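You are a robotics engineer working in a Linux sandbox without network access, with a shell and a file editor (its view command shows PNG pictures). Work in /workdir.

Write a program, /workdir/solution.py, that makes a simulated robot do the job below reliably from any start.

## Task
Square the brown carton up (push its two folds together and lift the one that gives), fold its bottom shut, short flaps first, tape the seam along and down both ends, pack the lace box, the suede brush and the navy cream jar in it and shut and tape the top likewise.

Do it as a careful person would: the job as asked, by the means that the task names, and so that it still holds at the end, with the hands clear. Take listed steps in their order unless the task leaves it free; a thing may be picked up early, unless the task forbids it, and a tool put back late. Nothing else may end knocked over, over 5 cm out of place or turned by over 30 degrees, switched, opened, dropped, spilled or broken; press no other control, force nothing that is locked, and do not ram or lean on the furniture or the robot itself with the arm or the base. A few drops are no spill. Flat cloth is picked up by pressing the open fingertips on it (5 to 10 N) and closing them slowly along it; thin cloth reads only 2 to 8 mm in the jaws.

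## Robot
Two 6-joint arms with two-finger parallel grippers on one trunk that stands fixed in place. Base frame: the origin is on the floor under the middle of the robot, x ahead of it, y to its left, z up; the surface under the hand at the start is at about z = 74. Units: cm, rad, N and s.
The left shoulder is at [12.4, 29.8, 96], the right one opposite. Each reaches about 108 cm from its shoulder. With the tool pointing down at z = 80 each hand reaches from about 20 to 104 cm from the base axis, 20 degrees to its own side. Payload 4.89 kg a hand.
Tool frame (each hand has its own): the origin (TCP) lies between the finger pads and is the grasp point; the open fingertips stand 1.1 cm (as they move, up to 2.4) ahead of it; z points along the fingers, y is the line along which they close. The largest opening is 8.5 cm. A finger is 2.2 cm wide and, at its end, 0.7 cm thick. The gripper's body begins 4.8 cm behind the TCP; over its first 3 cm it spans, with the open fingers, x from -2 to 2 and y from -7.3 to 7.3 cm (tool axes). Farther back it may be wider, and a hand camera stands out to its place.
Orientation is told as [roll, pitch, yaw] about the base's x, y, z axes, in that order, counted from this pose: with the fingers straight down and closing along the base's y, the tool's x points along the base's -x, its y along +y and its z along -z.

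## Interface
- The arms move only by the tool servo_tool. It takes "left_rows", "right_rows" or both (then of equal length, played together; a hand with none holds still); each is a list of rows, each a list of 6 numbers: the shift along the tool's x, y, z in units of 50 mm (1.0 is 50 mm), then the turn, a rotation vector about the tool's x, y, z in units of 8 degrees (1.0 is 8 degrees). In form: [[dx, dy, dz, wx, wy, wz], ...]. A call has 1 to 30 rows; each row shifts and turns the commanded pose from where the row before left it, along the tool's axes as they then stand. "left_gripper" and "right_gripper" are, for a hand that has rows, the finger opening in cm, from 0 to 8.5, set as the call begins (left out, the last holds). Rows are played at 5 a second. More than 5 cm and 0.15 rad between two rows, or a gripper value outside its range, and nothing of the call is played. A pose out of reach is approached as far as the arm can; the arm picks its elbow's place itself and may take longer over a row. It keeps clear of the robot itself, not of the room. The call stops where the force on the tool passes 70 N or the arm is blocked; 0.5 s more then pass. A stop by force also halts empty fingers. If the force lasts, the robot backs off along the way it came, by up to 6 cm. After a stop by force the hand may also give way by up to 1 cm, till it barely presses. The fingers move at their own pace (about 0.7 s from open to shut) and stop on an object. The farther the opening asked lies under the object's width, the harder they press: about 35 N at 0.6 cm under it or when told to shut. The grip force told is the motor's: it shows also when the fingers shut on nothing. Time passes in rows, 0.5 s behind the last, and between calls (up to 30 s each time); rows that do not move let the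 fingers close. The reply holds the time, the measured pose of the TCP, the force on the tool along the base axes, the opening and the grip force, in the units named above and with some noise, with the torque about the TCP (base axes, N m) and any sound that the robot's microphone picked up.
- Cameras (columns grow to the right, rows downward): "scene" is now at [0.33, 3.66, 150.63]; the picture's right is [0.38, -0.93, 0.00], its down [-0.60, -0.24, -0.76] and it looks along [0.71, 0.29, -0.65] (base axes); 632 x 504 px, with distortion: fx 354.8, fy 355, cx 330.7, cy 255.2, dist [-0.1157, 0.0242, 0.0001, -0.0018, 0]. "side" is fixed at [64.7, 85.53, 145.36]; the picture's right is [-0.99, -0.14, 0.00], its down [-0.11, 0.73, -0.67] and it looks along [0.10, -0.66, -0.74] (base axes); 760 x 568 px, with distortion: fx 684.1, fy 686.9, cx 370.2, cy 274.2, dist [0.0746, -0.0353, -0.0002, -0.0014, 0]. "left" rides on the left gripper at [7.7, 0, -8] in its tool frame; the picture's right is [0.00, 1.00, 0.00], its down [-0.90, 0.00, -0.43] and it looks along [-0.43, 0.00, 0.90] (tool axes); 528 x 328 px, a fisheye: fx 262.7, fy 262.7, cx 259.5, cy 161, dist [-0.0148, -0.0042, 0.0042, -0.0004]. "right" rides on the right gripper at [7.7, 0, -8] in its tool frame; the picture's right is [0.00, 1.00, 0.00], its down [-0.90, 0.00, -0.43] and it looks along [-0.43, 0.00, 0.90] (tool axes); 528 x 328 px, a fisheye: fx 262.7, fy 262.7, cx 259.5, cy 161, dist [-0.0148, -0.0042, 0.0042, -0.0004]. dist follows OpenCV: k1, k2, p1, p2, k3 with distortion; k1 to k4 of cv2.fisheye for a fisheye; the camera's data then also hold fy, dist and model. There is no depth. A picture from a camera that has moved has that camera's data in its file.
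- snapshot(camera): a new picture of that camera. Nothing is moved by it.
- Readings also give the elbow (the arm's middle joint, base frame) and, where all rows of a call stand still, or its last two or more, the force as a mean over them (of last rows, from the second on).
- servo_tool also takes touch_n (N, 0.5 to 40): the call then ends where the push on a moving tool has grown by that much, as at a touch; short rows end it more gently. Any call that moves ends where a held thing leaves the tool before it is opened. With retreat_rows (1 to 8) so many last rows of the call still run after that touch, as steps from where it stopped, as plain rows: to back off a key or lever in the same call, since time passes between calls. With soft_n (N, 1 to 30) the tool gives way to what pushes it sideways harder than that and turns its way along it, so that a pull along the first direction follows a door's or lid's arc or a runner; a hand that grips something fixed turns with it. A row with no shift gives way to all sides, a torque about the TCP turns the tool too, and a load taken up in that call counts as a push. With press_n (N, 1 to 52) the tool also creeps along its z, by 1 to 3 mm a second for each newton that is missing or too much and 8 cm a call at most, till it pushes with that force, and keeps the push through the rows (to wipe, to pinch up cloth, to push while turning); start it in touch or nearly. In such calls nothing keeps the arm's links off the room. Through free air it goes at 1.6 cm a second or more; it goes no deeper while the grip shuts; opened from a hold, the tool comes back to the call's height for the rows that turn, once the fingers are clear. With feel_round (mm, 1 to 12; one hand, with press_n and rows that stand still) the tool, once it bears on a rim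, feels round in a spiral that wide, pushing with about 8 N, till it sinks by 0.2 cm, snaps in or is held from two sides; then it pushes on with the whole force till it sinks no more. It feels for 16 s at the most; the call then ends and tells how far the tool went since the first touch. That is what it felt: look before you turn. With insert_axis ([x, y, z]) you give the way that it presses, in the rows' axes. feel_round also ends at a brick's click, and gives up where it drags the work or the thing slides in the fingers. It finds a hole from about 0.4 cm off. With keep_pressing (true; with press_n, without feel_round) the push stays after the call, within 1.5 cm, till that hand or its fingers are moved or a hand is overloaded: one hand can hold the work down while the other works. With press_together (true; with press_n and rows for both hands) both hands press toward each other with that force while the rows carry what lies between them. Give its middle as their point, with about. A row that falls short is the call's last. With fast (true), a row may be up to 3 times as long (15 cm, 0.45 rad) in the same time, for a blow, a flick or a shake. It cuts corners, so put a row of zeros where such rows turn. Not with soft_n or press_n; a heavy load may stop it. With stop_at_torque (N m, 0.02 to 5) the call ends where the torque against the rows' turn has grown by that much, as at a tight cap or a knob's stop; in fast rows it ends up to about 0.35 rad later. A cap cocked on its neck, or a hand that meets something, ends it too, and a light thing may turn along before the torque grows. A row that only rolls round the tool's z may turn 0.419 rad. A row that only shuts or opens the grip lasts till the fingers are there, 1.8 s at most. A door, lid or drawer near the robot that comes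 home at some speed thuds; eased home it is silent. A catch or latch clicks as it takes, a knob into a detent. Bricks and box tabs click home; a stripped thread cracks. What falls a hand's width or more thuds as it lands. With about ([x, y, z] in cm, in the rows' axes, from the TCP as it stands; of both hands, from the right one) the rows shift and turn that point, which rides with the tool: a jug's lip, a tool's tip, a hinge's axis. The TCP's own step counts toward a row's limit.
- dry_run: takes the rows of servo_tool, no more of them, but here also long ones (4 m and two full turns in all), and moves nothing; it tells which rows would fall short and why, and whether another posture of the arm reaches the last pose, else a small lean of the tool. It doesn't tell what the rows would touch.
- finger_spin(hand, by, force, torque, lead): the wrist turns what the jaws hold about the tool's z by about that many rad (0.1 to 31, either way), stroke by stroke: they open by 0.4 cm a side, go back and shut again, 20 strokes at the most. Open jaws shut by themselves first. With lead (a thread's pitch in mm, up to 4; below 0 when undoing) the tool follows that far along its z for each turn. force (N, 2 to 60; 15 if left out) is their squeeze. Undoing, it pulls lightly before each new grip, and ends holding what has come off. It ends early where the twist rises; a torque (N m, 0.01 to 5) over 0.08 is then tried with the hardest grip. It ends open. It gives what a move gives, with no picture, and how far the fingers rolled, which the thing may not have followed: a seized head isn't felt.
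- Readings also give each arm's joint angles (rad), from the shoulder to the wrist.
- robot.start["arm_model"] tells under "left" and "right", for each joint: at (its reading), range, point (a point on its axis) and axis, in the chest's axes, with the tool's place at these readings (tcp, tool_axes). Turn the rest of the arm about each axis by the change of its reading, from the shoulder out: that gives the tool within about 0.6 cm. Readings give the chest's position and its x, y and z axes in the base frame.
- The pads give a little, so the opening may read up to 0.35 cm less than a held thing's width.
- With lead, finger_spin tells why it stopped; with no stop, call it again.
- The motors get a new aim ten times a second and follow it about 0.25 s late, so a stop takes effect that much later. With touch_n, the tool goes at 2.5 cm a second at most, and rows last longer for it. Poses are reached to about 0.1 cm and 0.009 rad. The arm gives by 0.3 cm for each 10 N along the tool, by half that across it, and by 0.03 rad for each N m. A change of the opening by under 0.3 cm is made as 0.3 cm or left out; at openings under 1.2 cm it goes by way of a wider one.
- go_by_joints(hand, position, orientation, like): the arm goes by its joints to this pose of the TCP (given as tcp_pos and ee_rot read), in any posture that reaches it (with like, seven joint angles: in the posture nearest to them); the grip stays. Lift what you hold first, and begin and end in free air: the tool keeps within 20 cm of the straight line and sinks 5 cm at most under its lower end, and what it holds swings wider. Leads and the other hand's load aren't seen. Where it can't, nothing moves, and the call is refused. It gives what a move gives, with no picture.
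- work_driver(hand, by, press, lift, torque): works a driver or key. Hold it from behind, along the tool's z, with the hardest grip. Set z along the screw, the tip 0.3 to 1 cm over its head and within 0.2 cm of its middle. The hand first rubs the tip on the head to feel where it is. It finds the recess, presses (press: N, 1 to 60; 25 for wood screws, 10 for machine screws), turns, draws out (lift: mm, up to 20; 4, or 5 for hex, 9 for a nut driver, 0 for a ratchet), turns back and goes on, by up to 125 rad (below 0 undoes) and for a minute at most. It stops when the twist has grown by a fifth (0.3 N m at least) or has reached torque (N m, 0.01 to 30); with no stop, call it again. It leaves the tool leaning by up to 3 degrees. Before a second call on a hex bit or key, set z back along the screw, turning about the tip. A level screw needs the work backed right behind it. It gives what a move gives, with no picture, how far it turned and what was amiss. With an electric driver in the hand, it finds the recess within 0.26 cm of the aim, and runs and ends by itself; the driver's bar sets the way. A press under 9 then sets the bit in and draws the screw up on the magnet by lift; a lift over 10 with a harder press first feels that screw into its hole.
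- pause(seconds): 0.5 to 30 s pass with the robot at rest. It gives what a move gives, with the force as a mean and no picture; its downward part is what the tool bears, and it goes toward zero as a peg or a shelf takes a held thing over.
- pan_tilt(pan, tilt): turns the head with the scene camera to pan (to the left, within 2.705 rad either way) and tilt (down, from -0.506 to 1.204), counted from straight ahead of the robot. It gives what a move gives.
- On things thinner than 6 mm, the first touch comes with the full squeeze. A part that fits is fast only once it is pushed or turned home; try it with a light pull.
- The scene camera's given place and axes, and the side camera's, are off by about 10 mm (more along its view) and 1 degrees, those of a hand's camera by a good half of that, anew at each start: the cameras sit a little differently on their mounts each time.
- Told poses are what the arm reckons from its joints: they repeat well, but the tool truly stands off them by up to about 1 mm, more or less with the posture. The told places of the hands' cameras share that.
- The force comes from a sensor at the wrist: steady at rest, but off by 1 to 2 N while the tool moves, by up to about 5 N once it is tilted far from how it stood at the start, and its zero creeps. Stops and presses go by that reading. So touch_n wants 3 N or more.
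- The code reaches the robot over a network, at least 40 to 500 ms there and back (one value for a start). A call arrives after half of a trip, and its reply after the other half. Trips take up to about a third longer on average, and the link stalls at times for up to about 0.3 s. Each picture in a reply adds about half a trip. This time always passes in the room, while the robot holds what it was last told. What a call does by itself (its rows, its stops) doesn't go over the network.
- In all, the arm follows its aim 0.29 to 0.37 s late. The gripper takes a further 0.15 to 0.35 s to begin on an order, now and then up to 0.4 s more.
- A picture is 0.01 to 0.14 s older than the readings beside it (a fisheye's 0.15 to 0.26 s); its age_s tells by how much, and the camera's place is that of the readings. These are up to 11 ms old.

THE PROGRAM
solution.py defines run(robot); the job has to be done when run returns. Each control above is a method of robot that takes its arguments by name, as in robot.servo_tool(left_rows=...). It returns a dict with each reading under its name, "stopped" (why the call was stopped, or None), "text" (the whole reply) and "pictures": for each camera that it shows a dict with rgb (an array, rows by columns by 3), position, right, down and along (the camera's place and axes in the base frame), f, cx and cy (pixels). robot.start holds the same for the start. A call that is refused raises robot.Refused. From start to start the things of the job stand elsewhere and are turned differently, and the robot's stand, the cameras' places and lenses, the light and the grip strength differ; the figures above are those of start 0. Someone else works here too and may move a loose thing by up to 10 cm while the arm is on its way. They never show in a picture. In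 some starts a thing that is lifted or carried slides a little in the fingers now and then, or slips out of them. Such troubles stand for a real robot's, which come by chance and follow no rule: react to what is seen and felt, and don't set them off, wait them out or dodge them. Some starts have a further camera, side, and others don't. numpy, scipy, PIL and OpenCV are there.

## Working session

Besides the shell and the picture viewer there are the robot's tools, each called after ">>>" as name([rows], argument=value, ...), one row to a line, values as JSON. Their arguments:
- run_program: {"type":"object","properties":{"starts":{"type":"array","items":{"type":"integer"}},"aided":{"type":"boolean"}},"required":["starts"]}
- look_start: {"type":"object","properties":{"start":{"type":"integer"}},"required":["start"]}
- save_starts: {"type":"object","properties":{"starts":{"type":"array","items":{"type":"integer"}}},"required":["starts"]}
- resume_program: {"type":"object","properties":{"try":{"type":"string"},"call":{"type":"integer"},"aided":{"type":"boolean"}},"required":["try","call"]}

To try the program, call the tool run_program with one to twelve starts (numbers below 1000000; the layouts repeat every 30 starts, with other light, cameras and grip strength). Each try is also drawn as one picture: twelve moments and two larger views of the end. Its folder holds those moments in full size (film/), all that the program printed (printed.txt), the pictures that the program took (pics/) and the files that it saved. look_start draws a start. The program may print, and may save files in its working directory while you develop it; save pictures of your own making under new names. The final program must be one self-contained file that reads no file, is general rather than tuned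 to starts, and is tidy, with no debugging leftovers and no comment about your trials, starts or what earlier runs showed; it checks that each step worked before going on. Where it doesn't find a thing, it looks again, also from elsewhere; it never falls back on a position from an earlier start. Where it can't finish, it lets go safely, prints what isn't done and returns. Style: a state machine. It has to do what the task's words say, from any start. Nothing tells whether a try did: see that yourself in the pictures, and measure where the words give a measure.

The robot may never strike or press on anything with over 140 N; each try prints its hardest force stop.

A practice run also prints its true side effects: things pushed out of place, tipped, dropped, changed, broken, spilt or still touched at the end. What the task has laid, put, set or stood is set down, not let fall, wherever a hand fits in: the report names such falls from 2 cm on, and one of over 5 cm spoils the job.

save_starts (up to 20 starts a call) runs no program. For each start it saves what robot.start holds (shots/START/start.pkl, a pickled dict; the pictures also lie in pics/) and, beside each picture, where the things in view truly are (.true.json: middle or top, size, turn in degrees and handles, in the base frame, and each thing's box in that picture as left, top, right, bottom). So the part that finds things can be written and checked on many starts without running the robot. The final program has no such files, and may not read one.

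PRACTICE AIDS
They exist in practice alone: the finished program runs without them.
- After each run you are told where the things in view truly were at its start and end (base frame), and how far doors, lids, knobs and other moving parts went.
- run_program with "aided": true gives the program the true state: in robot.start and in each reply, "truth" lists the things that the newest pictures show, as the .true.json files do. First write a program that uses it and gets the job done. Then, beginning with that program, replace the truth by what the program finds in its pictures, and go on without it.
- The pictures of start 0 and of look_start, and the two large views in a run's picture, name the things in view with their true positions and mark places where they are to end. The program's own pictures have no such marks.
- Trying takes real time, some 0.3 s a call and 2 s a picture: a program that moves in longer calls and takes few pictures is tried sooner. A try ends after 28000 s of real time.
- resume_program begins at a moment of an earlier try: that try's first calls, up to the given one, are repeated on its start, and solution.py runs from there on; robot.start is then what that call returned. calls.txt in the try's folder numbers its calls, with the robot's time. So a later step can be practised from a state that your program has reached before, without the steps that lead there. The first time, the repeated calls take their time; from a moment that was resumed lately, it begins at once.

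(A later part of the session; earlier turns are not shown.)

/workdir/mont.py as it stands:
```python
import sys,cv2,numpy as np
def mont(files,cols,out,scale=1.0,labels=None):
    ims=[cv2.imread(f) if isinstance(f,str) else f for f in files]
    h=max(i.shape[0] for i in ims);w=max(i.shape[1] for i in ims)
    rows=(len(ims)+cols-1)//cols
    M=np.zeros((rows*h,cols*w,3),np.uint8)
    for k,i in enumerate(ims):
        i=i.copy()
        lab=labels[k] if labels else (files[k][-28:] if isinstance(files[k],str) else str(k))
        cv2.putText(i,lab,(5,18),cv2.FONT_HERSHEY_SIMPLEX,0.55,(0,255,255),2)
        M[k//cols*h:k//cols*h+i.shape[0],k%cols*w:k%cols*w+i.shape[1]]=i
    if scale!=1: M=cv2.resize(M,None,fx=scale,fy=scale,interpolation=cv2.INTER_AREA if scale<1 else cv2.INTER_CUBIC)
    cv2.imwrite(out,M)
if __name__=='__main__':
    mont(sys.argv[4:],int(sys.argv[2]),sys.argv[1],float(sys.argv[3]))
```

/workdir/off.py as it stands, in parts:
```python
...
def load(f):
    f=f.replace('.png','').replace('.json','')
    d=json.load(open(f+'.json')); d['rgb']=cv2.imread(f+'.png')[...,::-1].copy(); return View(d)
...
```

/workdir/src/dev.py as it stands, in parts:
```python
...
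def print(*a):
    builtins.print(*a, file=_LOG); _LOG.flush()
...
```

```bash
cd /workdir; cat src/d_things.py src/dev.py
```

```text
# ---------------------------------------------------------------- the things of the job

# The carton's extent in x, y and z in each stance, and the x and z of the middle of its walls.
STANCES = {'flat': (27.2, 40.9, 1.4, 0.0, 0.7),
           'squared': (27.2, 24.6, 17.6, 0.0, 8.8),
           'bottom open': (17.6, 24.6, 27.2, 0.0, 13.6),
           'bottom shut': (17.6, 24.6, 18.9, 0.0, 13.6),
           'on its side': (18.9, 24.6, 17.6, 4.15, 8.8),
           'top open': (17.6, 24.6, 18.9, 0.0, 5.3),
           'top shut': (17.6, 24.6, 10.6, 0.0, 5.3)}
HALF_WALL = 5.1


def carton_shape(stance):
    length, width, height = STANCES[stance][:3]
    outline = oblong('brown', length, width, 0.0, height)
    if stance == 'flat':
        y = outline.points[:, 1]
        return [outline._replace(low=np.interp(y, [-20.5, -3.5], [0.6, 0]), high=np.interp(y, [3.5, 20.5], [1.4, 0.8]))]
    return [outline._replace(tolerance=0.5 if 'shut' in stance else 1.0)]


# `slot` is the item's place in the carton: clear of the short flaps' swing, with room for the hand over it.
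# There the hand is turned by `spin` and tilted by `tilt` about the line along which it closes.
Item = namedtuple('Item', 'size shape grip_height slot spin tilt')
ITEMS = {'lace box': Item((8.5, 4.2, 2.6), [oblong('green', 8.5, 4.2, 0.0, 2.6)], 0.5, (2.7, 3.5), 0, 0),
         'suede brush': Item((10.0, 3.6, 4.0), [oblong('brown', 10.1, 3.7, 1.5, 3.8)], 1.3, (2.3, -2.3), 0, 0),
         'navy cream jar': Item((4.8, 4.8, 4.2), [disc('navy', 2.05, 4.2, 4.2)], 1.3, (-5.1, 1.7), 180, 10)}

# The tape gun as it lies, in its own axes: x from handle to nose, z up from the table.
GUN = 'tape gun'
GUN_SHAPE = [oblong('red', 12.4, 2.2, 1.3, 4.5, (-9.15, -1.8)), disc('red', 3.6, 5.3, 5.3, (3.8, 1.0))]
GUN_GRIP, GUN_ROLLER = vec(-8.5, -1.8, 2.9), vec(14.15, -5.05, 2.9)
GUN_TOOL = rot(EY, -45) @ DOWN @ rot(EZ, 180)
GUN_BALLS = np.array([(x, -1.8, 2.9, 2.0) for x in (-13.5, -10, -6.5, -3)] + [(14, -4.5, 2.9, 2.8), (11, -2.5, 2.9, 2.8)]
                     + [(3.8 + 3 * cos(a), 1 + 3 * sin(a), 2.9, 2.8) for a in range(0, 360, 60)])


def gun_blocks(gun):
    return [Block(*gun.at(-9.35, -1.8)[:2], gun.yaw, 12.0, 2.2, 4.6), Block(*gun.at(6, 0)[:2], gun.yaw, 18.7, 12.5, 5.8)]


# ---------------------------------------------------------------- poses of the hands

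def fingertip(point, axes):
    """Shut fingers whose lowest edge is at the point."""
    return point - axes @ vec(-1.1 * np.clip(8 * axes[2, 0], -1, 1), 0, ahead(0)), axes


def two_fingers(hand, point, tilt, turn=np.eye(3)):
    """Open fingers side by side, camera outward, that touch an end of the carton at the point."""
    axes = turn @ rot(EX, -SIDE[hand] * tilt) @ rot(EZ, -SIDE[hand] * 90) @ DOWN
    return point - axes @ vec(-1.1, 0, ahead(6)), axes


def one_jaw(point, roll):
    """The right hand, wide open and rolled, with the tip of its lower finger at the point."""
    axes = rot(EX, roll) @ DOWN
    return point - axes @ vec(0, -4.25, ahead(8.5)), axes


def on_corner(hinge, angle, roll, pitch, squeeze=0.4):
    """The right hand, wide open, with a finger on each of the two walls that meet at the rising fold."""
    wall, normal = vec(0, -cos(angle), sin(angle)), vec(0, -sin(angle), -cos(angle))
    axes = rot(EX, roll) @ rot(EY, -pitch) @ DOWN
    lower, upper = (axes @ vec(1.1, y, ahead(8.5)) for y in (-4.25, 4.25))
    fold = hinge + 17 * wall
    place = np.linalg.solve([normal, EZ, EX], [normal @ (fold - lower) + 0.35, fold[2] + 0.35 - upper[2], fold[0] - lower[0]])
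    return place - squeeze * wall, axes


def on_flap(hinge, inward, angle, radius, axes):
    """Shut fingers on the outer face of a flap that is folded in by the angle."""
    along, normal = EZ * cos(angle) + inward * sin(angle), EZ * sin(angle) - inward * cos(angle)
    off = 0.2 + 1.1 * abs(normal @ axes[:, 0]) + 0.7 * abs(normal @ axes[:, 1])
    return hinge + radius * along + off * normal - ahead(0) * axes[:, 2], axes


def pointing(azimuth, dip):
    """Tool axes that point toward the azimuth and down by the dip, with the camera on top."""
    return rot(EZ, azimuth) @ rot(EY, dip - 90) @ rot(EZ, 180) @ DOWN


def on_item(name, block, spin, tilt, along=0.0):
    """The pose that holds an item across its width."""
    item = ITEMS[name]
    axes = rot(EZ, block.yaw + spin) @ rot(EY, tilt) @ DOWN
    low = ahead(item.size[1]) * cos(tilt) + 1.1 * abs(sin(tilt))
    return block.at(along, 0, item.grip_height + low), axes

# ================= dev hooks
import builtins, pickle, os
_LOG = open('log.txt', 'w')
def print(*a):
    builtins.print(*a, file=_LOG); _LOG.flush()
np.set_printoptions(precision=2, suppress=True, linewidth=200)
SHOTS=[]
class Spy:
    def __init__(s, robot): s.r=robot; s.start=robot.start; s.Refused=robot.Refused; s.n=0; s.last=robot.start; s.truth={}
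    def __getattr__(s, name):
        f=getattr(s.r,name)
        def call(**kw):
            rep=f(**kw); s.n+=1
            tr=rep.get('truth')
            if tr:
                if isinstance(tr, dict): tr = tr.get('things', tr)
                for t in tr: s.truth[t['name']]=t
            if name=='snapshot':
                h=kw['camera']; p=dict(rep['pictures'][h]); p['rgb']=cv2.imencode('.png',np.asarray(p['rgb']))[1]
                SHOTS.append(dict(pic=p,hand=h,n=s.n,truth=tr,**({'p':s.last[h+'_tcp_pos'],'rot':s.last[h+'_ee_rot'],'o':s.last[h+'_opening']} if h in SIDE else {})))
                pickle.dump(SHOTS,open('shots.pkl','wb'))
            else: s.last=rep
            return rep
        return call
```

```bash
cd /workdir; cat src/e_job.py
```

```text
# ---------------------------------------------------------------- the job

PARKED = {'left': (vec(46, 52, 106), DOWN), 'right': (vec(46, -22, 106), DOWN)}
HOLDING = pointing(30, 33) @ rot(EZ, 10)


class Job:
    """What is known of the bench, and one method for each state; each returns the next state."""

    def __init__(self, robot):
        self.rig = Rig(robot, self.obstacles)
        self.mounts = {hand: np.zeros(6) for hand in SIDE}
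        self.furniture = [region(48, 140, -80, 90, 14), region(93, 140, -80, 90, 32)]
        self.edge = self.station = self.carton = self.stance = None
        self.things = {}
        self.held = dict.fromkeys(SIDE)
        self.gun_home = None
        self.end = 'bottom'
        self.done = []
        self.visits = Counter()

    # ------------------------------------------------------------ what is where

    def obstacles(self, *without):
        blocks = self.furniture + ([] if self.carton is None or 'carton' in without else [self.carton])
        for name, block in self.things.items():
            if name not in without and name not in self.held.values():
                blocks = blocks + (gun_blocks(block) if name == GUN else [block])
        return blocks

    def set_carton(self, stance, x, y, yaw=0.0):
        self.stance, self.carton = stance, Block(x, y, yaw, *STANCES[stance][:3])

    def picture(self, hand):
        return self.rig.picture(hand).mounted(self.mounts[hand])

    def look(self, hand, target, distance, bearing=None, slant=0):
        """A picture of the target from as near the wished direction as the arm safely gets."""
        rig = self.rig
        wish = rot(rot(EZ, bearing or 0) @ EY, slant) @ EZ
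        ways = [(0, 0)] + list(itertools.product((10, 20, 30, 42, 55), range(0, 360, 30)))
        options = [(viewpoint(target, distance, lean, toward, spin), rot(rot(EZ, toward) @ EY, lean) @ EZ)
                   for lean, toward in ways for spin in range(0, 360, 30)]
        q = joints(hand, [pose for pose, _ in options], 1.0)
        effort = np.linalg.norm((q - joints(hand, [rig.aim[hand]], None)) * (1, 1, 1, 1, 1, 0.4), axis=1)
        cost = effort + 5 * np.array([np.linalg.norm(direction - wish) for _, direction in options])
        for index in np.argsort(np.nan_to_num(cost, nan=1e3))[:np.isfinite(cost).sum()]:
            pose, direction = options[index]
            sight = target + np.linspace(3, distance, 12)[:, None] * direction
            hidden = self.carton is not None and self.carton.distance(target) > 1 > self.carton.distance(sight).min()
            if not hidden and q[index, 3] < 0.5 and rig.clearance(hand, q[index, None], rig.balls(hand))[0] > 3:
                rig.travel(hand, pose)
                return self.picture(hand)
        raise Trouble(f'the {hand} camera has no view of {target.round()}')

    def sight_carton(self, *stances):
        """Looks for the carton in one of the stances and notes where it is."""
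        for bearing, slant, distance in ((180, 0, 28), (150, 25, 30), (210, 25, 36)):
            distance += 8 * (stances[0] == 'flat')
            view = self.look('left', self.carton.at(z=STANCES[stances[0]][2]), distance, bearing, slant)
            area = Block(*self.carton[:3], 26, 26, 0)
            fits = {stance: locate([view], carton_shape(stance), area, self.carton.yaw + np.arange(-36, 37, 6), 1.4)
                    for stance in stances}
            stance = max(fits, key=lambda stance: fits[stance].support)
            if fits[stance].support > 0.6:
                self.set_carton(stance, *fits[stance][:3])
                return self.carton
        raise Trouble(f'the carton is not seen {stances[0]}')

    def recognise(self, name, views, area):
        """Notes where a thing is if the views show it within the area."""
        if name == GUN:
            fit, size = locate(views, GUN_SHAPE, area, range(-60, 61, 6)), (30.7, 12.5, 5.8)
        else:
            size = ITEMS[name].size
            fit = locate(views, ITEMS[name].shape, area, range(0, 180 if size[0] > size[1] else 1, 12))
        if fit.support > 0.55:
            self.things[name] = Block(*fit[:3], *size)
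        return fit.support > 0.55

    def bench(self, name):
        """The part of the table where a thing may lie."""
        return region(self.edge, self.edge + 44, *((35, 85) if name == GUN else (-25, 60)))

    def find(self, name):
        """Looks closely at a thing: where it was last, then from other sides, then all over the table."""
        distance = 32 if name == GUN else 25

        def close_look(bearing, slant):
            last = self.things[name]
            target = last.at(-4 * (name == GUN), 0, last.height)
            view = self.look('left', target, distance, bearing, slant)
            return self.recognise(name, [view], Block(*target[:2], 0, 28, 28, 0)) and math.dist(last[:2], self.things[name][:2])

        for bearing, slant in ((180, 0), (120, 25), (240, 25)):
            moved = name in self.things and close_look(bearing, slant)
            if moved is not False and (moved < 4 or close_look(180, 0) is not False):
                return self.things[name]
        for x, y in ((12, 0), (30, 5), (30, 35), (15, 58)):
            view = self.look('left', vec(self.edge + x, y, TABLE), 36)
            if self.recognise(name, [view], self.bench(name)) and close_look(180, 0) is not False:
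                return self.things[name]
        raise Trouble(f'the {name} is not found')

    def park(self, hand):
        if np.linalg.norm(self.rig.pose(hand)[0] - PARKED[hand][0]) > 3:
            self.rig.travel(hand, PARKED[hand], 8.5)

    # ------------------------------------------------------------ finding everything

    def survey(self):
        """Finds the bench and the things on it, and the true places of the cameras from the flat carton."""
        stops = {'left': (((76, 34), 42, 20, 180, 0), ((80, 52), 38, 10, 180, -90),
                          ((80, 22), 38, 8, 180, -165), ((84, 10), 34, 15, 170, 100)),
                 'right': (((78, 16), 40, 25, 215, 20), ((78, 16), 38, 15, 230, -120), ((78, 20), 38, 20, 240, 110))}
        views, fits, again = {}, {}, self.visits['survey'] - 1
        for hand, other in (('right', 'left'), ('left', 'right')):
            self.park(other)
            views[hand] = []
            for target, distance, slant, bearing, spin in stops[hand]:
                self.rig.travel(hand, viewpoint(vec(*target, TABLE), distance + 2 * again, slant + 4 * again, bearing, spin))
                views[hand].append(self.rig.picture(hand))
            shape = carton_shape('flat')
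            rough = locate(views[hand], shape, region(58, 102, 8, 50), range(-45, 46, 5), 1.6)
            self.mounts[hand] = np.zeros(6)
            fits[hand] = refine(views[hand], shape, np.array(rough[:3]), (2, 1.2, 0.7, 0.5), self.mounts[hand])
            if fits[hand].support < 0.65:
                raise Trouble(f'the {hand} camera does not show the flat carton')
        self.edge, contrast = table_edge(views['left'] + views['right'])
        if contrast < 2.5:
            raise Trouble('the edge of the table is not seen')
        edge, mat = self.edge, mat_edge(views['left'] + views['right'], self.edge)
        self.furniture = [region(edge + 43, 160, -90, 50, 32), region(edge + 39, 160, -90, mat - 3, 22),
                          region(edge + 12, edge + 35, -90, mat - 4.5, 4.5), region(edge, 160, -90, mat - 36, 14)]
        self.set_carton('flat', *fits['left'][:3])
        for name in (*ITEMS, GUN):
            if not self.recognise(name, views['left'], self.bench(name)):
                self.find(name)
        x = edge + 10.5
        self.station = vec(x, min(32, math.sqrt(97.5 ** 2 - (x - SHOULDER[0]) ** 2) - SHOULDER[1]))
        return 'align'

    # ------------------------------------------------------------ making room

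    def berth(self, flat):
        """Where the flat carton should lie: square to the table's edge, where both arms reach its folds."""
        x, gun = self.edge + 4.5, gun_blocks(self.things[GUN])

        def merit(y):
            way = [flat._replace(x=flat.x + (x - flat.x) * k, y=flat.y + (y - flat.y) * k, yaw=flat.yaw * (1 - k))
                   for k in (0.2, 0.4, 0.6, 0.8, 1)]
            items = min(block.gap(self.things[name]) for block in way for name in ITEMS)
            tool = min(block.gap(part) for block in way + [region(x - 4, x + 4, y + 20, y + 23.5)] for part in gun)
            return min(items, 1) + 3 * min(tool, 1) - 0.05 * abs(y - self.station[1] - 3)

        return flat._replace(x=x, y=max(np.arange(20, 42, 0.5), key=merit), yaw=0.0)

    def align(self):
        """Draws the flat carton to its berth under the fingertips of both hands."""
        rig = self.rig
        flat = self.sight_carton('flat')
        goal = self.berth(flat)
        if abs(goal.x - flat.x) < 1.2 and abs(goal.y - flat.y) < 2.5 and abs(flat.yaw) < 3:
            return 'gather'
        touch = {'left': ((-1.5, 12, 1.1), rot(EY, -10) @ DOWN), 'right': ((-1.5, -13, 1.3), rot(EZ, 40) @ rot(EY, -30) @ DOWN)}

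        def tips(block, height):
            return {hand: shifted(fingertip(block.at(*at), axes), 0, 0, height) for hand, (at, axes) in touch.items()}

        for hand, pose in tips(flat, 6).items():
            rig.travel(hand, pose, 0)
        rig.move(**tips(flat, 0.5), rest=3)
        for hand in SIDE:
            rig.press(hand, -EZ, 6, 1.6, rig.force(hand))
        depth = {hand: rig.aim[hand][0][2] - pose[0][2] for hand, pose in tips(flat, 0).items()}
        rig.move(**{hand: shifted(pose, 0, 0, depth[hand]) for hand, pose in tips(goal, 0).items()}, step=1.2, rest=2)
        self.carton = goal
        rig.move(**tips(goal, 7))
        self.park('right')
        return 'align'

    def grasps(self, name, block, hands, tilts, blocks):
        """The ways to take an item that are in reach and clear of the blocks, best first."""
        length, width, _ = ITEMS[name].size
        spins = range(0, 360, 180 if length > width else 15)
        found = []
        for hand, spin, tilt in itertools.product(hands, spins, tilts):
            pose = on_item(name, block, spin, tilt)
            q = joints(hand, [pose, backed(pose, 3), backed(pose, 7), shifted(pose, 0, 0, 5.5)], 0.6)
            if np.isnan(q).any():
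                continue
            for opening in (width + 2.8, width + 1.4):
                gap = self.rig.clearance(hand, q, hand_balls(opening), blocks + [region(0, 200, -90, 90, 0)]).min()
                if gap > 0.2:
                    cost = abs(tilt) / 20 + 0.3 * abs(q[0, 5]) - opening + width + 0.5 * (hand == 'right')
                    others = self.rig.clearance(hand, q, hand_balls(opening), blocks).min()
                    found.append((cost - min(others, 2), Grasp(hand, spin, tilt, opening)))
                    break
        return [grasp for _, grasp in sorted(found)]

    def packing_grasps(self, name, block, carton):
        later = list(ITEMS)[:list(ITEMS).index(name)]
        blocks = self.obstacles('carton', name, *later) + [carton._replace(length=19.5, width=26.5)]
        return self.grasps(name, block, ['left'], [ITEMS[name].tilt], blocks)

    def well_placed(self, name, block):
        """Whether an item is out of the way of the work on the carton and can be taken for packing."""
        (x, y), carton = self.station, self.carton
        zones = [region(x - 30, x + 11.5, y - 19.5, y + 25)]
        if self.stance == 'flat':
            zones += [region(x - 30, carton.x + 7.5, min(carton.y - 26.5, y - 22), y), carton]
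            carton = Block(x, y, 0.0, *STANCES['top open'][:3])
        return all(block.gap(zone) > 0 for zone in zones) and bool(self.packing_grasps(name, block, carton))

    def relocate(self, name):
        """Moves an item to a free place behind the carton, or pulls it nearer. Tells whether there is a way."""
        block, blocks = self.things[name], self.obstacles(name)
        others = [other for key, other in self.things.items() if key != name]
        spots = [block._replace(x=self.edge + x, y=y) for x in np.arange(24, 36, 1.5) for y in np.arange(10, 50, 2.0)]
        spots.sort(key=lambda spot: math.dist(spot[:2], block[:2]) + 0.5 * math.dist(spot[:2], SHOULDER[:2]))
        for grasp in self.grasps(name, block, SIDE, range(-55, 36, 5), blocks)[:12]:
            for spot, turn in itertools.product(spots, (0, 20, -20, 45, -45, 90, -90)):
                spot = spot._replace(yaw=block.yaw + turn)
                if all(spot.gap(other) > 3.2 for other in others) and spot.gap(self.carton) > 2:
                    there = self.grasps(name, spot._replace(yaw=spot.yaw + grasp.spin), [grasp.hand], [grasp.tilt], blocks)
                    if any(way.spin == 0 for way in there) and self.well_placed(name, spot):
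                        self.pick(name, grasp)
                        self.put(name, on_item(name, spot, grasp.spin, grasp.tilt), grasp.hand, grasp.opening)
                        self.things[name] = spot
                        return True
        return False

    def pull(self, name):
        """Slides an item toward the left shoulder under the shut fingers. Tells whether there is a way."""
        rig, block, blocks = self.rig, self.things[name], self.obstacles(name)
        home = math.degrees(math.atan2(*(SHOULDER - block.at())[1::-1]))
        for length, swerve, dip, lean in itertools.product((10, 6), (0, -20, -40, 20, -60), (60, 50, 40, 32), (0, 14, -14)):
            shift, axes = rot(EZ, home + swerve) @ vec(length, 0, 0), pointing(home + 180, dip) @ rot(EZ, lean)
            start = fingertip(block.at(z=block.height), axes)
            way = [shifted(start, *(shift * k)) for k in (0, 0.5, 1)]
            q = joints('left', way + [shifted(start, 0, 0, 3), shifted(start, 0, 0, -0.5)], 0.3)
            trail = [block._replace(x=block.x + shift[0] * k, y=block.y + shift[1] * k) for k in (0.25, 0.5, 0.75, 1)]
            if (not np.isnan(q).any() and rig.clearance('left', q, hand_balls(0), blocks).min() > 0.5
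                    and all(part.gap(other) > 0.3 for part in trail for other in blocks)):
                rig.travel('left', shifted(start, 0, 0, 3), 0)
                rig.move(left=shifted(start, 0, 0, 0.6), rest=3)
                rig.press('left', -EZ, 4.5, 1.8, rig.force('left'))
                rig.move(left=shifted(rig.aim['left'], *shift), step=0.8, rest=2)
                self.things[name] = trail[-1]
                rig.move(left=shifted(rig.aim['left'], 0, 0, 4))
                rig.grip('left', 8.5)
                return True
        return False

    def gather(self):
        """Moves the items that lie in the way, or too far off to be packed past the standing carton."""
        misplaced = [name for name in ITEMS if not self.well_placed(name, self.things[name])]
        if not misplaced:
            return 'square'
        for action, name in itertools.product((self.relocate, self.pull), sorted(misplaced, key=lambda name: self.things[name].x)):
< truncated lines 263-331 >
... part), 22 * part),
                    one_jaw(fold + shift + (0, 16.9 - 16.2 * cos(angle), 15.3 * sin(angle)), 25 + angle / 4.5))

        left, right = map(list, zip(*map(raised, range(5, 61, 5))))
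        hinge = vec(flat.x, self.station[1] - 12, TABLE + 0.3)
        rig.move(left=left + [raised(80)[0]], step=1,
                 right=right + [on_corner(hinge, 82, 47, 10, 0.2), on_corner(hinge, 88, 46, 12)])
        self.set_carton('squared', flat.x, self.station[1])
        rig.move(left=[shifted(rig.aim['left'], 0, 2.5, 2.5), shifted(rig.aim['left'], -6, 14, 24)])

        def bent(angle):
            return on_corner(hinge, angle, 90 - angle / 2, min(30, angle / 2 - 32))

        rig.move(right=[bent(angle) for angle in range(92, 128, 5)], step=1.5)
        stopped = rig.move(right=[bent(angle) for angle in range(130, 151, 4)], step=0.4, touch_n=15)
        rig.move(right=[bent(angle) for angle in range(132, 91, -5)], step=1.5)
        rig.move(right=[shifted(rig.aim['right'], 0, -2, 1.5), shifted(rig.aim['right'], -3, -10, 6)], step=1.5)
        self.sight_carton('squared', 'flat')
        if not stopped or self.stance != 'squared':
            raise Trouble('the carton has not opened', 'square' if self.stance == 'flat' else 'stand')
        self.done.append('square the carton up')
        return 'stand'

    def tip(self, after, x):
        """Takes the carton by its ends between both hands and turns its near side up."""
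        rig, carton = self.rig, self.carton
        start, end = carton.at(STANCES[self.stance][3], 0, STANCES[self.stance][4]), vec(x, self.station[1], TABLE + STANCES[after][4])
        offset = vec(0, 0, 0) if self.stance == 'bottom shut' else vec(-0.5, 0, 1.0)

        def hands(angle, gap, lift):
            part = angle / 90
            middle = start + (end - start) * part
            middle[2] = TABLE + lift + (start[2] - TABLE) * cos(angle) + (end[2] - TABLE) * sin(angle)
            turn = rot(EZ, carton.yaw * (1 - part)) @ rot(EY, angle)
            return {hand: two_fingers(hand, middle + turn @ (offset + (0, side * (12.3 + gap), 0)), 35, turn @ rot(EY, -72))
                    for hand, side in SIDE.items()}

        for hand, pose in hands(0, 5, 3).items():
            rig.travel(hand, pose, 6)
        rig.move(**hands(0, 3.5, 0), rest=3)
        zero = {hand: rig.force(hand) for hand in SIDE}

        def squeeze():
            return sum((rig.force(hand) - zero[hand])[1] * side for hand, side in SIDE.items()) / 2

        gap = -0.2
        rig.move(**hands(0, gap, 0), step=0.6, rest=3)
        while squeeze() < 8 and gap > -1.2:
            gap -= max(0.1, (10 - squeeze()) * 0.035)
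            rig.move(**hands(0, gap, 0), rest=3)
        if squeeze() < 8:
            rig.move(**hands(0, 4, 0))
            raise Trouble('the carton is not between the hands')
        way = [hands(angle, gap, 1.5) for angle in range(0, 91, 6)]
        rig.move(**{hand: [poses[hand] for poses in way] for hand in SIDE}, step=2.2, rest=3)
        rig.move(**hands(90, gap, -1.2), step=0.3, touch_n=4)
        rig.move(**{hand: [shifted(rig.aim[hand], 0, side * out, up) for out, up in ((1.5, 0), (5, 2))]
                    for hand, side in SIDE.items()}, step=1)
        self.set_carton(after, x - STANCES[after][3], self.station[1])

    def stand(self):
        """Stands the squared carton on its top flaps."""
        self.sight_carton('squared', 'bottom open')
        if self.stance == 'squared':
            self.tip('bottom open', self.station[0])
        return 'short_flaps'

    def lay_over(self):
        """First half of turning the carton upright."""
        self.sight_carton('bottom shut')
        self.tip('on its side', self.edge + 7)
        return 'set_upright'

    def set_upright(self):
        self.sight_carton('on its side')
        self.tip('top open', self.station[0])
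        self.end = 'top'
        return 'pack'

    # ------------------------------------------------------------ flaps

    def rim(self):
        return STANCES[self.end + ' open'][4] + HALF_WALL

    def short_flaps(self):
        """Bends both short flaps far in, so that they spring back to lie flat."""
        rig = self.rig
        carton = self.sight_carton(self.end + ' open')
        turn = rot(EZ, carton.yaw)

        def pose(hand, angle):
            side = SIDE[hand]
            axes = (turn @ rot(EY, -18 * (hand == 'right')) @ rot(EX, -side * np.interp(angle, [100, 150], [25, 14]))
                    @ rot(EZ, -side * 90) @ DOWN)
            return on_flap(carton.at(2, side * 12.1, self.rim() - 0.4), -side * turn @ EY, angle,
                           np.interp(angle, [90, 150], [5.5, 4.3]), axes)

        for hand in SIDE:
            rig.travel(hand, shifted(pose(hand, -30), 0, SIDE[hand], 2), 0)
        rig.move(**{hand: [pose(hand, angle) for angle in np.linspace(-15, 158, 20)] for hand in SIDE}, step=1.5, rest=3)
        behind = max(np.linalg.norm(rig.pose(hand)[0] - rig.aim[hand][0]) for hand in SIDE)
        rig.move(**{hand: [pose(hand, 130), pose(hand, 100), shifted(pose(hand, 80), 0, 0, 3),
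                           shifted(pose(hand, 80), -3, 9 * side, 6)] for hand, side in SIDE.items()}, step=2)
        if behind > 1.2:
            raise Trouble('a short flap does not fold in')
        return 'long_flaps'

    def long_flaps(self):
        """Folds both long flaps down and leaves the right hand holding them."""
        rig = self.rig
        self.park('right')
        carton = self.sight_carton(self.end + ' open', self.end + ' shut')
        turn, rim = rot(EZ, carton.yaw), self.rim()
        self.set_carton(self.end + ' open', *carton[:3])

        def hands(angle):
            return {'left': on_flap(carton.at(8.7, 1, rim), -turn @ EX, angle, 6.5, turn @ rot(EX, -35) @ DOWN),
                    'right': on_flap(carton.at(-8.7, 1, rim), turn @ EX, angle, 6.5, turn @ HOLDING)}

        def sweep(*angles):
            return {hand: [hands(angle)[hand] for angle in np.linspace(*angles)] for hand in SIDE}

        rig.travel('right', shifted(hands(-20)['right'], -2, -2, 2), 0)
        rig.travel('left', shifted(hands(-20)['left'], 1, 8, 4), 0)
        rig.move(**hands(-20), step=2, rest=3)
        zero = {hand: rig.force(hand) for hand in SIDE}
        for angles in ((-15, 25, 5), (35, 88, 7)):
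            rig.move(**sweep(*angles), step=1.2, rest=3)
            if max(np.linalg.norm(rig.force(hand) - zero[hand]) for hand in SIDE) > 22:
                rig.move(**sweep(angles[1], -25, 6), step=2)
                raise Trouble('the long flaps jam', 'short_flaps')
        rig.move(right=[fingertip(carton.at(x, y, rim + 0.8), turn @ HOLDING) for x, y in ((-1, 1), (1.8, 1.5))],
                 left=hands(91)['left'], step=1.2, rest=3)
        rig.press('right', -EZ, 12, 2.5, zero['right'])
        self.set_carton(self.end + ' shut', *carton[:3])
        rig.move(left=[shifted(rig.aim['left'], 0, 3, 4), shifted(rig.aim['left'], -2, 12, 8)])
        rig.grip('left', 8.5)
        return 'tape'

    # ------------------------------------------------------------ tape

    @staticmethod
    def on_gun(gun):
        return gun.at(*GUN_GRIP), rot(EZ, gun.yaw) @ GUN_TOOL

    def take_gun(self):
        rig = self.rig
        gun = self.find(GUN)
        pose = self.on_gun(gun)
        rig.travel('left', shifted(pose, -2, 0, 8), 6)
        fit = refine([self.picture('left')], GUN_SHAPE, np.array(gun[:3]), (0.8, 0.5))
        if fit.support < 0.4 or math.dist(fit[:2], gun[:2]) > 1:
            raise Trouble('the tape gun is no longer where it was')
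        if rig.move(left=[shifted(pose, 0, 0, 4), pose], step=0.5, touch_n=10):
            raise Trouble('the fingers meet something beside the handle of the tape gun')
        rig.grip('left', 0)
        if abs(rig.opening('left') - 2.2) > 0.5:
            rig.grip('left', 6)
            raise Trouble('the tape gun is not in the fingers')
        self.gun_home = gun
        self.hold('left', GUN, np.c_[[gun.at(*ball[:3]) for ball in GUN_BALLS], GUN_BALLS[:, 3]])
        self.picture('left')
        rig.move(left=shifted(pose, 0, 0, 6), step=1.5)

    def put_gun(self):
        rig, pose = self.rig, self.on_gun(self.gun_home)
        rig.travel('left', shifted(pose, 0, 0, 6))
        rig.move(left=shifted(pose, 0, 0, 2), step=1.5)
        rig.move(left=shifted(pose, 0, 0, -1), step=0.3, touch_n=4)
        self.let_go('left', 6)
        self.things[GUN] = self.gun_home
        rig.move(left=shifted(pose, -3, 0, 8), step=2)

    def with_gun(self, along, height, lean, aside=0.0):
        """The pose that has the roller's axis at a place over the seam; the gun leans toward the far end."""
        carton = self.carton
        turn = rot(EZ, carton.yaw)
        nose, flank = turn @ vec(0, -sin(lean), -cos(lean)), -turn @ EX
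        axes = np.column_stack([nose, np.cross(flank, nose), flank])
        return carton.at(aside, along, carton.height + height) - axes @ (GUN_ROLLER - GUN_GRIP), axes @ GUN_TOOL

    def lay_strip(self):
        """Rolls one strip up the right end, along the seam and down the left end, and cuts it."""
        rig, carton = self.rig, self.carton
        seam = rot(EZ, carton.yaw) @ EY
        zeros = {}
        rig.travel('left', self.with_gun(16, 8, 55, 7))
        for along, lean in ((16, 55), (0, 25), (-12, 5)):
            rig.move(left=self.with_gun(along, 7, lean, 7), step=3, rest=4)
            zeros[lean] = rig.force('left')
        self.picture('left')
        rig.move(left=[self.with_gun(-16, 5, -10, 5), self.with_gun(-17.5, 2, -25), self.with_gun(-16, -5.5, -30)], step=2.5, rest=4)
        zeros[-30] = rig.force('left')
        rig.sync('left')

        def roll(direction, stops, reach):
            """Presses the roller on and rolls it through the stops; returns how far off the surface was."""
            depth = 0.0
            for along, height, lean in stops:
                pose = self.with_gun(along, height, lean)
                rig.move(left=shifted(pose, *(depth * direction)), step=1.2, turn=3, rest=3)
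                zero = [np.interp(lean, sorted(zeros), [zeros[key][axis] for key in sorted(zeros)]) for axis in range(3)]
                rig.press('left', direction, 7, reach, np.array(zero))
                depth = (rig.aim['left'][0] - pose[0]) @ direction

        rig.heard.clear()
        roll(seam, [(-14.2, -5.5, -30), (-14.2, -3, -30), (-14.2, -0.2, -30)], 3.5)
        rig.move(left=[self.with_gun(*stop) for stop in ((-12.9, 1.2, -25), (-12.3, 2.1, -15), (-11.3, 2.1, 0))], step=1, turn=3)
        roll(-EZ, [(-11, 1.5, 5), (-9, 1.5, 12)], 3)
        if not any('rip' in sound for sound in rig.heard):
            raise Trouble('no tape comes off the roll', 'long_flaps')
        zero = rig.force('right') - (0, 0, 12)
        axes = rig.aim['right'][1]
        rig.move(right=[shifted(rig.aim['right'], -1, -0.5, 1.8), fingertip(carton.at(-5.5, 0, carton.height + 1), axes),
                        fingertip(carton.at(-5.5, 0, carton.height), axes)], step=2, rest=3)
        rig.press('right', -EZ, 12, 3, zero)
        roll(-EZ, [(along, 1.0, np.interp(along, [-11, -4, 11.3], [5, 25, 55])) for along in (-9, -4, 1, 6, 11.3)], 3)
        rig.move(left=[self.with_gun(*stop, 55) for stop in ((12.2, 1.1), (13.3, 0.9), (14, 0.1))], step=1)
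        roll(-seam, [(14, -0.8, 55), (14, -3, 55), (14, -5.5, 55)], 3.5)
        depth = rig.aim['left'][0] - self.with_gun(14, -5.5, 55)[0]
        for lean in (47, 43, 40, 37):
            if not any('snap' in sound for sound in rig.heard):
                rig.move(left=shifted(self.with_gun(14, -5.5, lean), *depth), turn=2, rest=3)
        rig.move(left=[self.with_gun(16, -5.5, 42), self.with_gun(22, -2, 45)], step=1.5)

    def tape(self):
        """Tapes the seam while the right hand holds the flaps down."""
        rig = self.rig
        self.sight_carton(self.end + ' shut')
        if self.held['left'] is None:
            self.take_gun()
        self.lay_strip()
        self.put_gun()
        rig.move(right=[shifted(rig.aim['right'], 0, 0, 3), shifted(rig.aim['right'], -8, -8, 6)], step=2)
        return 'inspect'

    def inspect(self):
        """Checks that the flaps stay shut and that the strip lies along the seam and down both ends."""
        carton = self.carton
        for hand, side in SIDE.items():
            self.look(hand, carton.at(0, 9 * side, carton.height), 27, 90 * side + carton.yaw, 42)
        self.park('right')
        self.done += [f'fold the {self.end} shut', f'tape the {self.end}']
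        return 'lay_over' if self.end == 'bottom' else 'finish'

    # ------------------------------------------------------------ packing

    def pack(self):
        """Sets the next item down in the carton."""
        self.park('right')
        name = next((name for name in ITEMS if 'pack the ' + name not in self.done), None)
        carton = self.sight_carton('top open')
        if name is None:
            return 'short_flaps'
        item = ITEMS[name]
        grasps = self.packing_grasps(name, self.find(name), carton)
        if not grasps:
            if self.relocate(name) or self.pull(name):
                return 'pack'
            raise Trouble(f'there is no way to take the {name}')
        self.pick(name, grasps[0])
        slot = Block(*carton.at(*item.slot)[:2], carton.yaw, *item.size)
        self.put(name, shifted(on_item(name, slot, item.spin, item.tilt), 0, 0, 0.7), 'left', item.size[1] + 0.9, 21)
        del self.things[name]
        self.rig.grip('left', 8.5)
        self.done.append('pack the ' + name)
        return 'pack'

    def finish(self):
        for hand in SIDE:
            self.park(hand)

    # ------------------------------------------------------------ when something goes wrong

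    def back_off(self):
        """Takes both hands out of touch."""
        for hand in SIDE:
            self.rig.sync(hand)
            if self.rig.clearance(hand, joints(hand, [self.rig.aim[hand]], None), self.rig.balls(hand))[0] < 1:
                self.rig.move(**{hand: shifted(backed(self.rig.aim[hand], 4), 0, 0, 3)}, step=1.5)


Grasp = namedtuple('Grasp', 'hand spin tilt opening')
STEPS = ['square the carton up', 'fold the bottom shut', 'tape the bottom', *('pack the ' + name for name in ITEMS),
         'fold the top shut', 'tape the top']


def work(job, state):
    troubles = Counter()
    while state:
        job.visits[state] += 1
        try:
            state = getattr(job, state)()
        except Trouble as trouble:
            print(f'{state}: {trouble}')
            troubles[state] += 1
            job.back_off()
            if troubles[state] > 3:
                break
            state = trouble.then or state
    missing = [step for step in STEPS if step not in job.done]
    print('Not done: ' + ', '.join(missing) if missing else 'All done.')


def run(robot):
    work(Job(robot), 'survey')
```

```bash
cd /workdir; sed -n 255,335p src/e_job.py
```

```text
        return False

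    def gather(self):
        """Moves the items that lie in the way, or too far off to be packed past the standing carton."""
        misplaced = [name for name in ITEMS if not self.well_placed(name, self.things[name])]
        if not misplaced:
            return 'square'
        for action, name in itertools.product((self.relocate, self.pull), sorted(misplaced, key=lambda name: self.things[name].x)):
            if self.well_placed(name, self.find(name)) or action(name):
                self.park('right')
                self.find(name)
                return 'gather'
        raise Trouble(f'there is no way to move the {misplaced[0]}')

    # ------------------------------------------------------------ taking and putting

    def pick(self, name, grasp):
        rig, hand, block = self.rig, grasp.hand, self.things[name]
        if hand == 'right':
            self.park('left')
        pose = on_item(name, block, grasp.spin, grasp.tilt)
        rig.travel(hand, backed(pose, 7), grasp.opening)
        if refine([self.picture(hand)], ITEMS[name].shape, np.array(block[:3]), (0.8,)).support < 0.4:
            raise Trouble(f'the {name} is no longer where it was')
        if rig.move(**{hand: pose}, step=0.5, touch_n=10):
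            raise Trouble(f'the fingers meet something beside the {name}')
        rig.grip(hand, block.width - 1)
        if abs(rig.opening(hand) - block.width) > 0.7:
            rig.grip(hand, grasp.opening)
            raise Trouble(f'the {name} is not in the fingers')
        middles = [block.at(x * (block.length - block.width) / 2, 0, block.height / 2) for x in (-1, 0, 1)]
        self.hold(hand, name, np.c_[middles, [max(block.width, block.height) / 2 + 0.2] * 3])
        rig.move(**{hand: shifted(pose, 0, 0, 5.5)}, step=1.5)

    def hold(self, hand, name, balls):
        p, axes = self.rig.aim[hand]
        self.held[hand] = name
        self.rig.load[hand] = np.c_[(balls[:, :3] - p) @ axes, balls[:, 3]]

    def let_go(self, hand, opening):
        self.rig.grip(hand, opening)
        self.held[hand] = self.rig.load[hand] = None

    def put(self, name, pose, hand, opening, above=5.5):
        """Lowers a held item till it stands, lets go and draws the hand back."""
        rig = self.rig
        rig.travel(hand, shifted(pose, 0, 0, above))
        rig.move(**{hand: shifted(pose, 0, 0, -1.2)}, step=0.5, touch_n=5)
        if rig.pose(hand)[0][2] > pose[0][2] + 1.2:
            raise Trouble(f'the {name} meets something on its way down')
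        self.let_go(hand, opening)
        rig.move(**{hand: shifted(pose, 0, 0, above)}, step=2)

    # ------------------------------------------------------------ squaring and turning the carton

    def square(self):
        """Pushes the two folds together, lifts the one that gives and bends the walls past upright."""
        rig = self.rig
        flat = self.sight_carton('flat')
        if abs(flat.x - self.edge - 4.5) > 2 or abs(flat.yaw) > 4:
            return 'align'
        stop, fold = flat.at(0, 20.45, 0.15), flat.at(0, -20.45, 0.9)
        rig.travel('left', two_fingers('left', stop + (0, 0.7, 7), 0), 6)
        rig.travel('right', one_jaw(fold + (0, -0.9, 7), 25), 8.5)
        if rig.move(left=two_fingers('left', stop + (0, 0.7, 1.5), 0), right=one_jaw(fold + (0, -0.9, 1.5), 25), touch_n=12):
            raise Trouble('a hand meets something beside the folds', 'gather')
        rig.move(left=two_fingers('left', stop + (0, 0.7, 0), 0), right=one_jaw(fold + (0, -0.9, 0), 25), step=0.5, rest=3)
        zero = rig.force('right')
        rig.move(left=two_fingers('left', stop - (0, 0.3, 0), 0), right=one_jaw(fold + (0, 0.7, 0), 25), step=0.5, rest=3)
        if (zero - rig.force('right'))[1] < 3:
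            raise Trouble('the folds are not between the fingers')
        slide = stop[1] - 12 - self.station[1]

        def raised(angle):
            part = float(np.clip((angle - 30) / 50, 0, 1))
            shift = vec(0, -slide * part, 0)
            return (two_fingers('left', stop + shift + (0, -0.3, 0.6 * part), 22 * part),
                    one_jaw(fold + shift + (0, 16.9 - 16.2 * cos(angle), 15.3 * sin(angle)), 25 + angle / 4.5))

        left, right = map(list, zip(*map(raised, range(5, 61, 5))))
        hinge = vec(flat.x, self.station[1] - 12, TABLE + 0.3)
```

```bash
cd /workdir; cat dv.py truth.py last.py lg.sh v.py; ls runs | tail -20; ls shots/0; python3 -c "
import json;print(json.dumps(json.load(open('shots/3/'+[f for f in __import__('os').listdir('shots/3') if f.endswith('true.json')][0])),indent=0)[:100])" 2>&1 | tail -3; ls shots/3/pics
```

```text
# offline vision helpers
import glob,pickle,sys,time
for f in ('a_geometry','b_robot','c_vision'): exec(open(f'/workdir/src/{f}.py').read())
np.set_printoptions(precision=2,suppress=True,linewidth=170)
from mont import mont
def shots(run):
    V=[];T={}
    for s in pickle.load(open(run+'/shots.pkl','rb')):
        if s['hand'] not in SIDE: continue
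        p=dict(s['pic']); p['rgb']=cv2.imdecode(p['rgb'],1)
        v=View(p,s['hand'],(np.array(s['p']),Rotation.from_euler('xyz',s['rot']).as_matrix()@DOWN),s['o']); v.rgb=p['rgb']; v.n=s['n']
        v.truth={t['name']:t for t in s['truth'] or []}; T.update(v.truth); V.append(v)
    return V,T
def flat_truth(T):
    t=T['brown carton inside']; a=t['yaw']+90
    return np.r_[(np.array(t['top'])+rot(EZ,a)@vec(4.45,-8.5,0))[:2],a]
import json,glob,numpy as np
def truth(k):
    T={}
    for f in glob.glob(f'/workdir/shots/{k}/pics/*.true.json'):
        d=json.load(open(f))
        for t in (d if isinstance(d,list) else d['things']): T[t['name']]=t
    return T
def flat(T):
    if 'brown carton' not in T: return np.array([np.nan]*2),np.nan
    t=T['brown carton']; a=np.radians(t['yaw']+90)
    return np.array(t['centre'][:2])-8.5*np.array([-np.sin(a),np.cos(a)]),t['yaw']+90
if __name__=='__main__':
  for k in range(30):
    T=truth(k); c,a=flat(T); s='%2d C(%4.1f,%4.1f)%4.0f'%(k,*c,a)
    for n in ('red tape gun','navy cream jar','suede brush','lace box'):
        t=T.get(n); s+=' |%s'%n.split()[-1][:2]+('(%5.1f,%4.1f)%4.0f'%(*t['centre'][:2],t['yaw']) if t else ' '*16)
    print(s,'side' if glob.glob(f'/workdir/shots/{k}/pics/*side.png') else '')
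import glob,cv2,sys,os
from mont import mont
n=int(sys.argv[1]); cols=int(sys.argv[2]); sc=float(sys.argv[3]) if len(sys.argv)>3 else 1
run=sorted(glob.glob('/workdir/runs/*'))[-1]
fs=sorted(glob.glob(run+'/pics/*.png'))[-n:]
mont([cv2.resize(cv2.imread(f),None,fx=sc,fy=sc,interpolation=cv2.INTER_AREA) for f in fs],cols,'/workdir/tmp/m1.png',1,[os.path.basename(f) for f in fs])
os.system('tail -1 %s/calls.txt'%run)
cut -c1-${1:-260} $(ls -d /workdir/runs/* | tail -1)/log.txt | sed -E "s/'[a-z]+ (bottom|top) flap': -?0.[0-9],? ?//g; s/stopped in row/STOP/; s/: the force on the tool changed.*/ touch/; s/'name': 'brown carton inside', //; s/'size': \[22.8, 15.8\], //"
# usage: v.py cam cols scale [x0 y0 x1 y1] [sel=a:b or i,j,k] [run=dir]
import sys,glob,cv2,os
from mont import mont
a=[x for x in sys.argv[1:] if '=' not in x]; o=dict(x.split('=') for x in sys.argv[1:] if '=' in x)
run=sorted(glob.glob('/workdir/runs/%s*'%o.get('run','')))[-1]
fs=sorted(glob.glob(f'{run}/pics/*_{a[0]}.png')) if a[0]!='film' else sorted(glob.glob(f'{run}/film/*'))
fs=[f for f in fs if '/000_' not in f or 'all' in o or a[0]=='film']
if 'sel' in o:
    s=o['sel']
    fs=fs[slice(*[int(x) if x else None for x in s.split(':')])] if ':' in s else [fs[int(i)] for i in s.split(',')]
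ims=[cv2.imread(f) for f in fs]
if len(a)>3:
    x0,y0,x1,y1=map(int,a[3:7]); ims=[i[y0:y1,x0:x1] for i in ims]
sc=float(a[2]); ims=[cv2.resize(i,None,fx=sc,fy=sc,interpolation=cv2.INTER_AREA if sc<1 else cv2.INTER_CUBIC) for i in ims]
mont(ims,int(a[1]),'/workdir/tmp/%s.png'%o.get('out','m1'),1,[os.path.basename(f)[:-4] for f in fs]); print(run,len(fs))
011_start3
012_start3
013_start3
014_start3
015_start3
016_start3
017_start3
018_start3
019_start3
020_start3
021_start3
022_start3
023_start13
023_start14
023_start20
023_start22
023_start29
023_start5
023_start7
023_start8
pics
start.pkl
    import json;print(json.dumps(json.load(open('shots/3/'+[f for f in __import__('os').listdir('shots/3') if f.endswith('true.json')][0])),indent=0)[:100])
                                                           ~~~~~~~~~~~~~~~~~~~~~~~~~~~~~~~~~~~~~~~~~~~~~~~~~~~~~~~~~~~~~~~~~~~~~~~~~~~^^^
IndexError: list index out of range
000_left.json
000_left.png
000_left.true.json
000_right.json
000_right.png
000_right.true.json
000_scene.json
000_scene.png
000_scene.true.json
000_side.json
000_side.png
000_side.true.json
```

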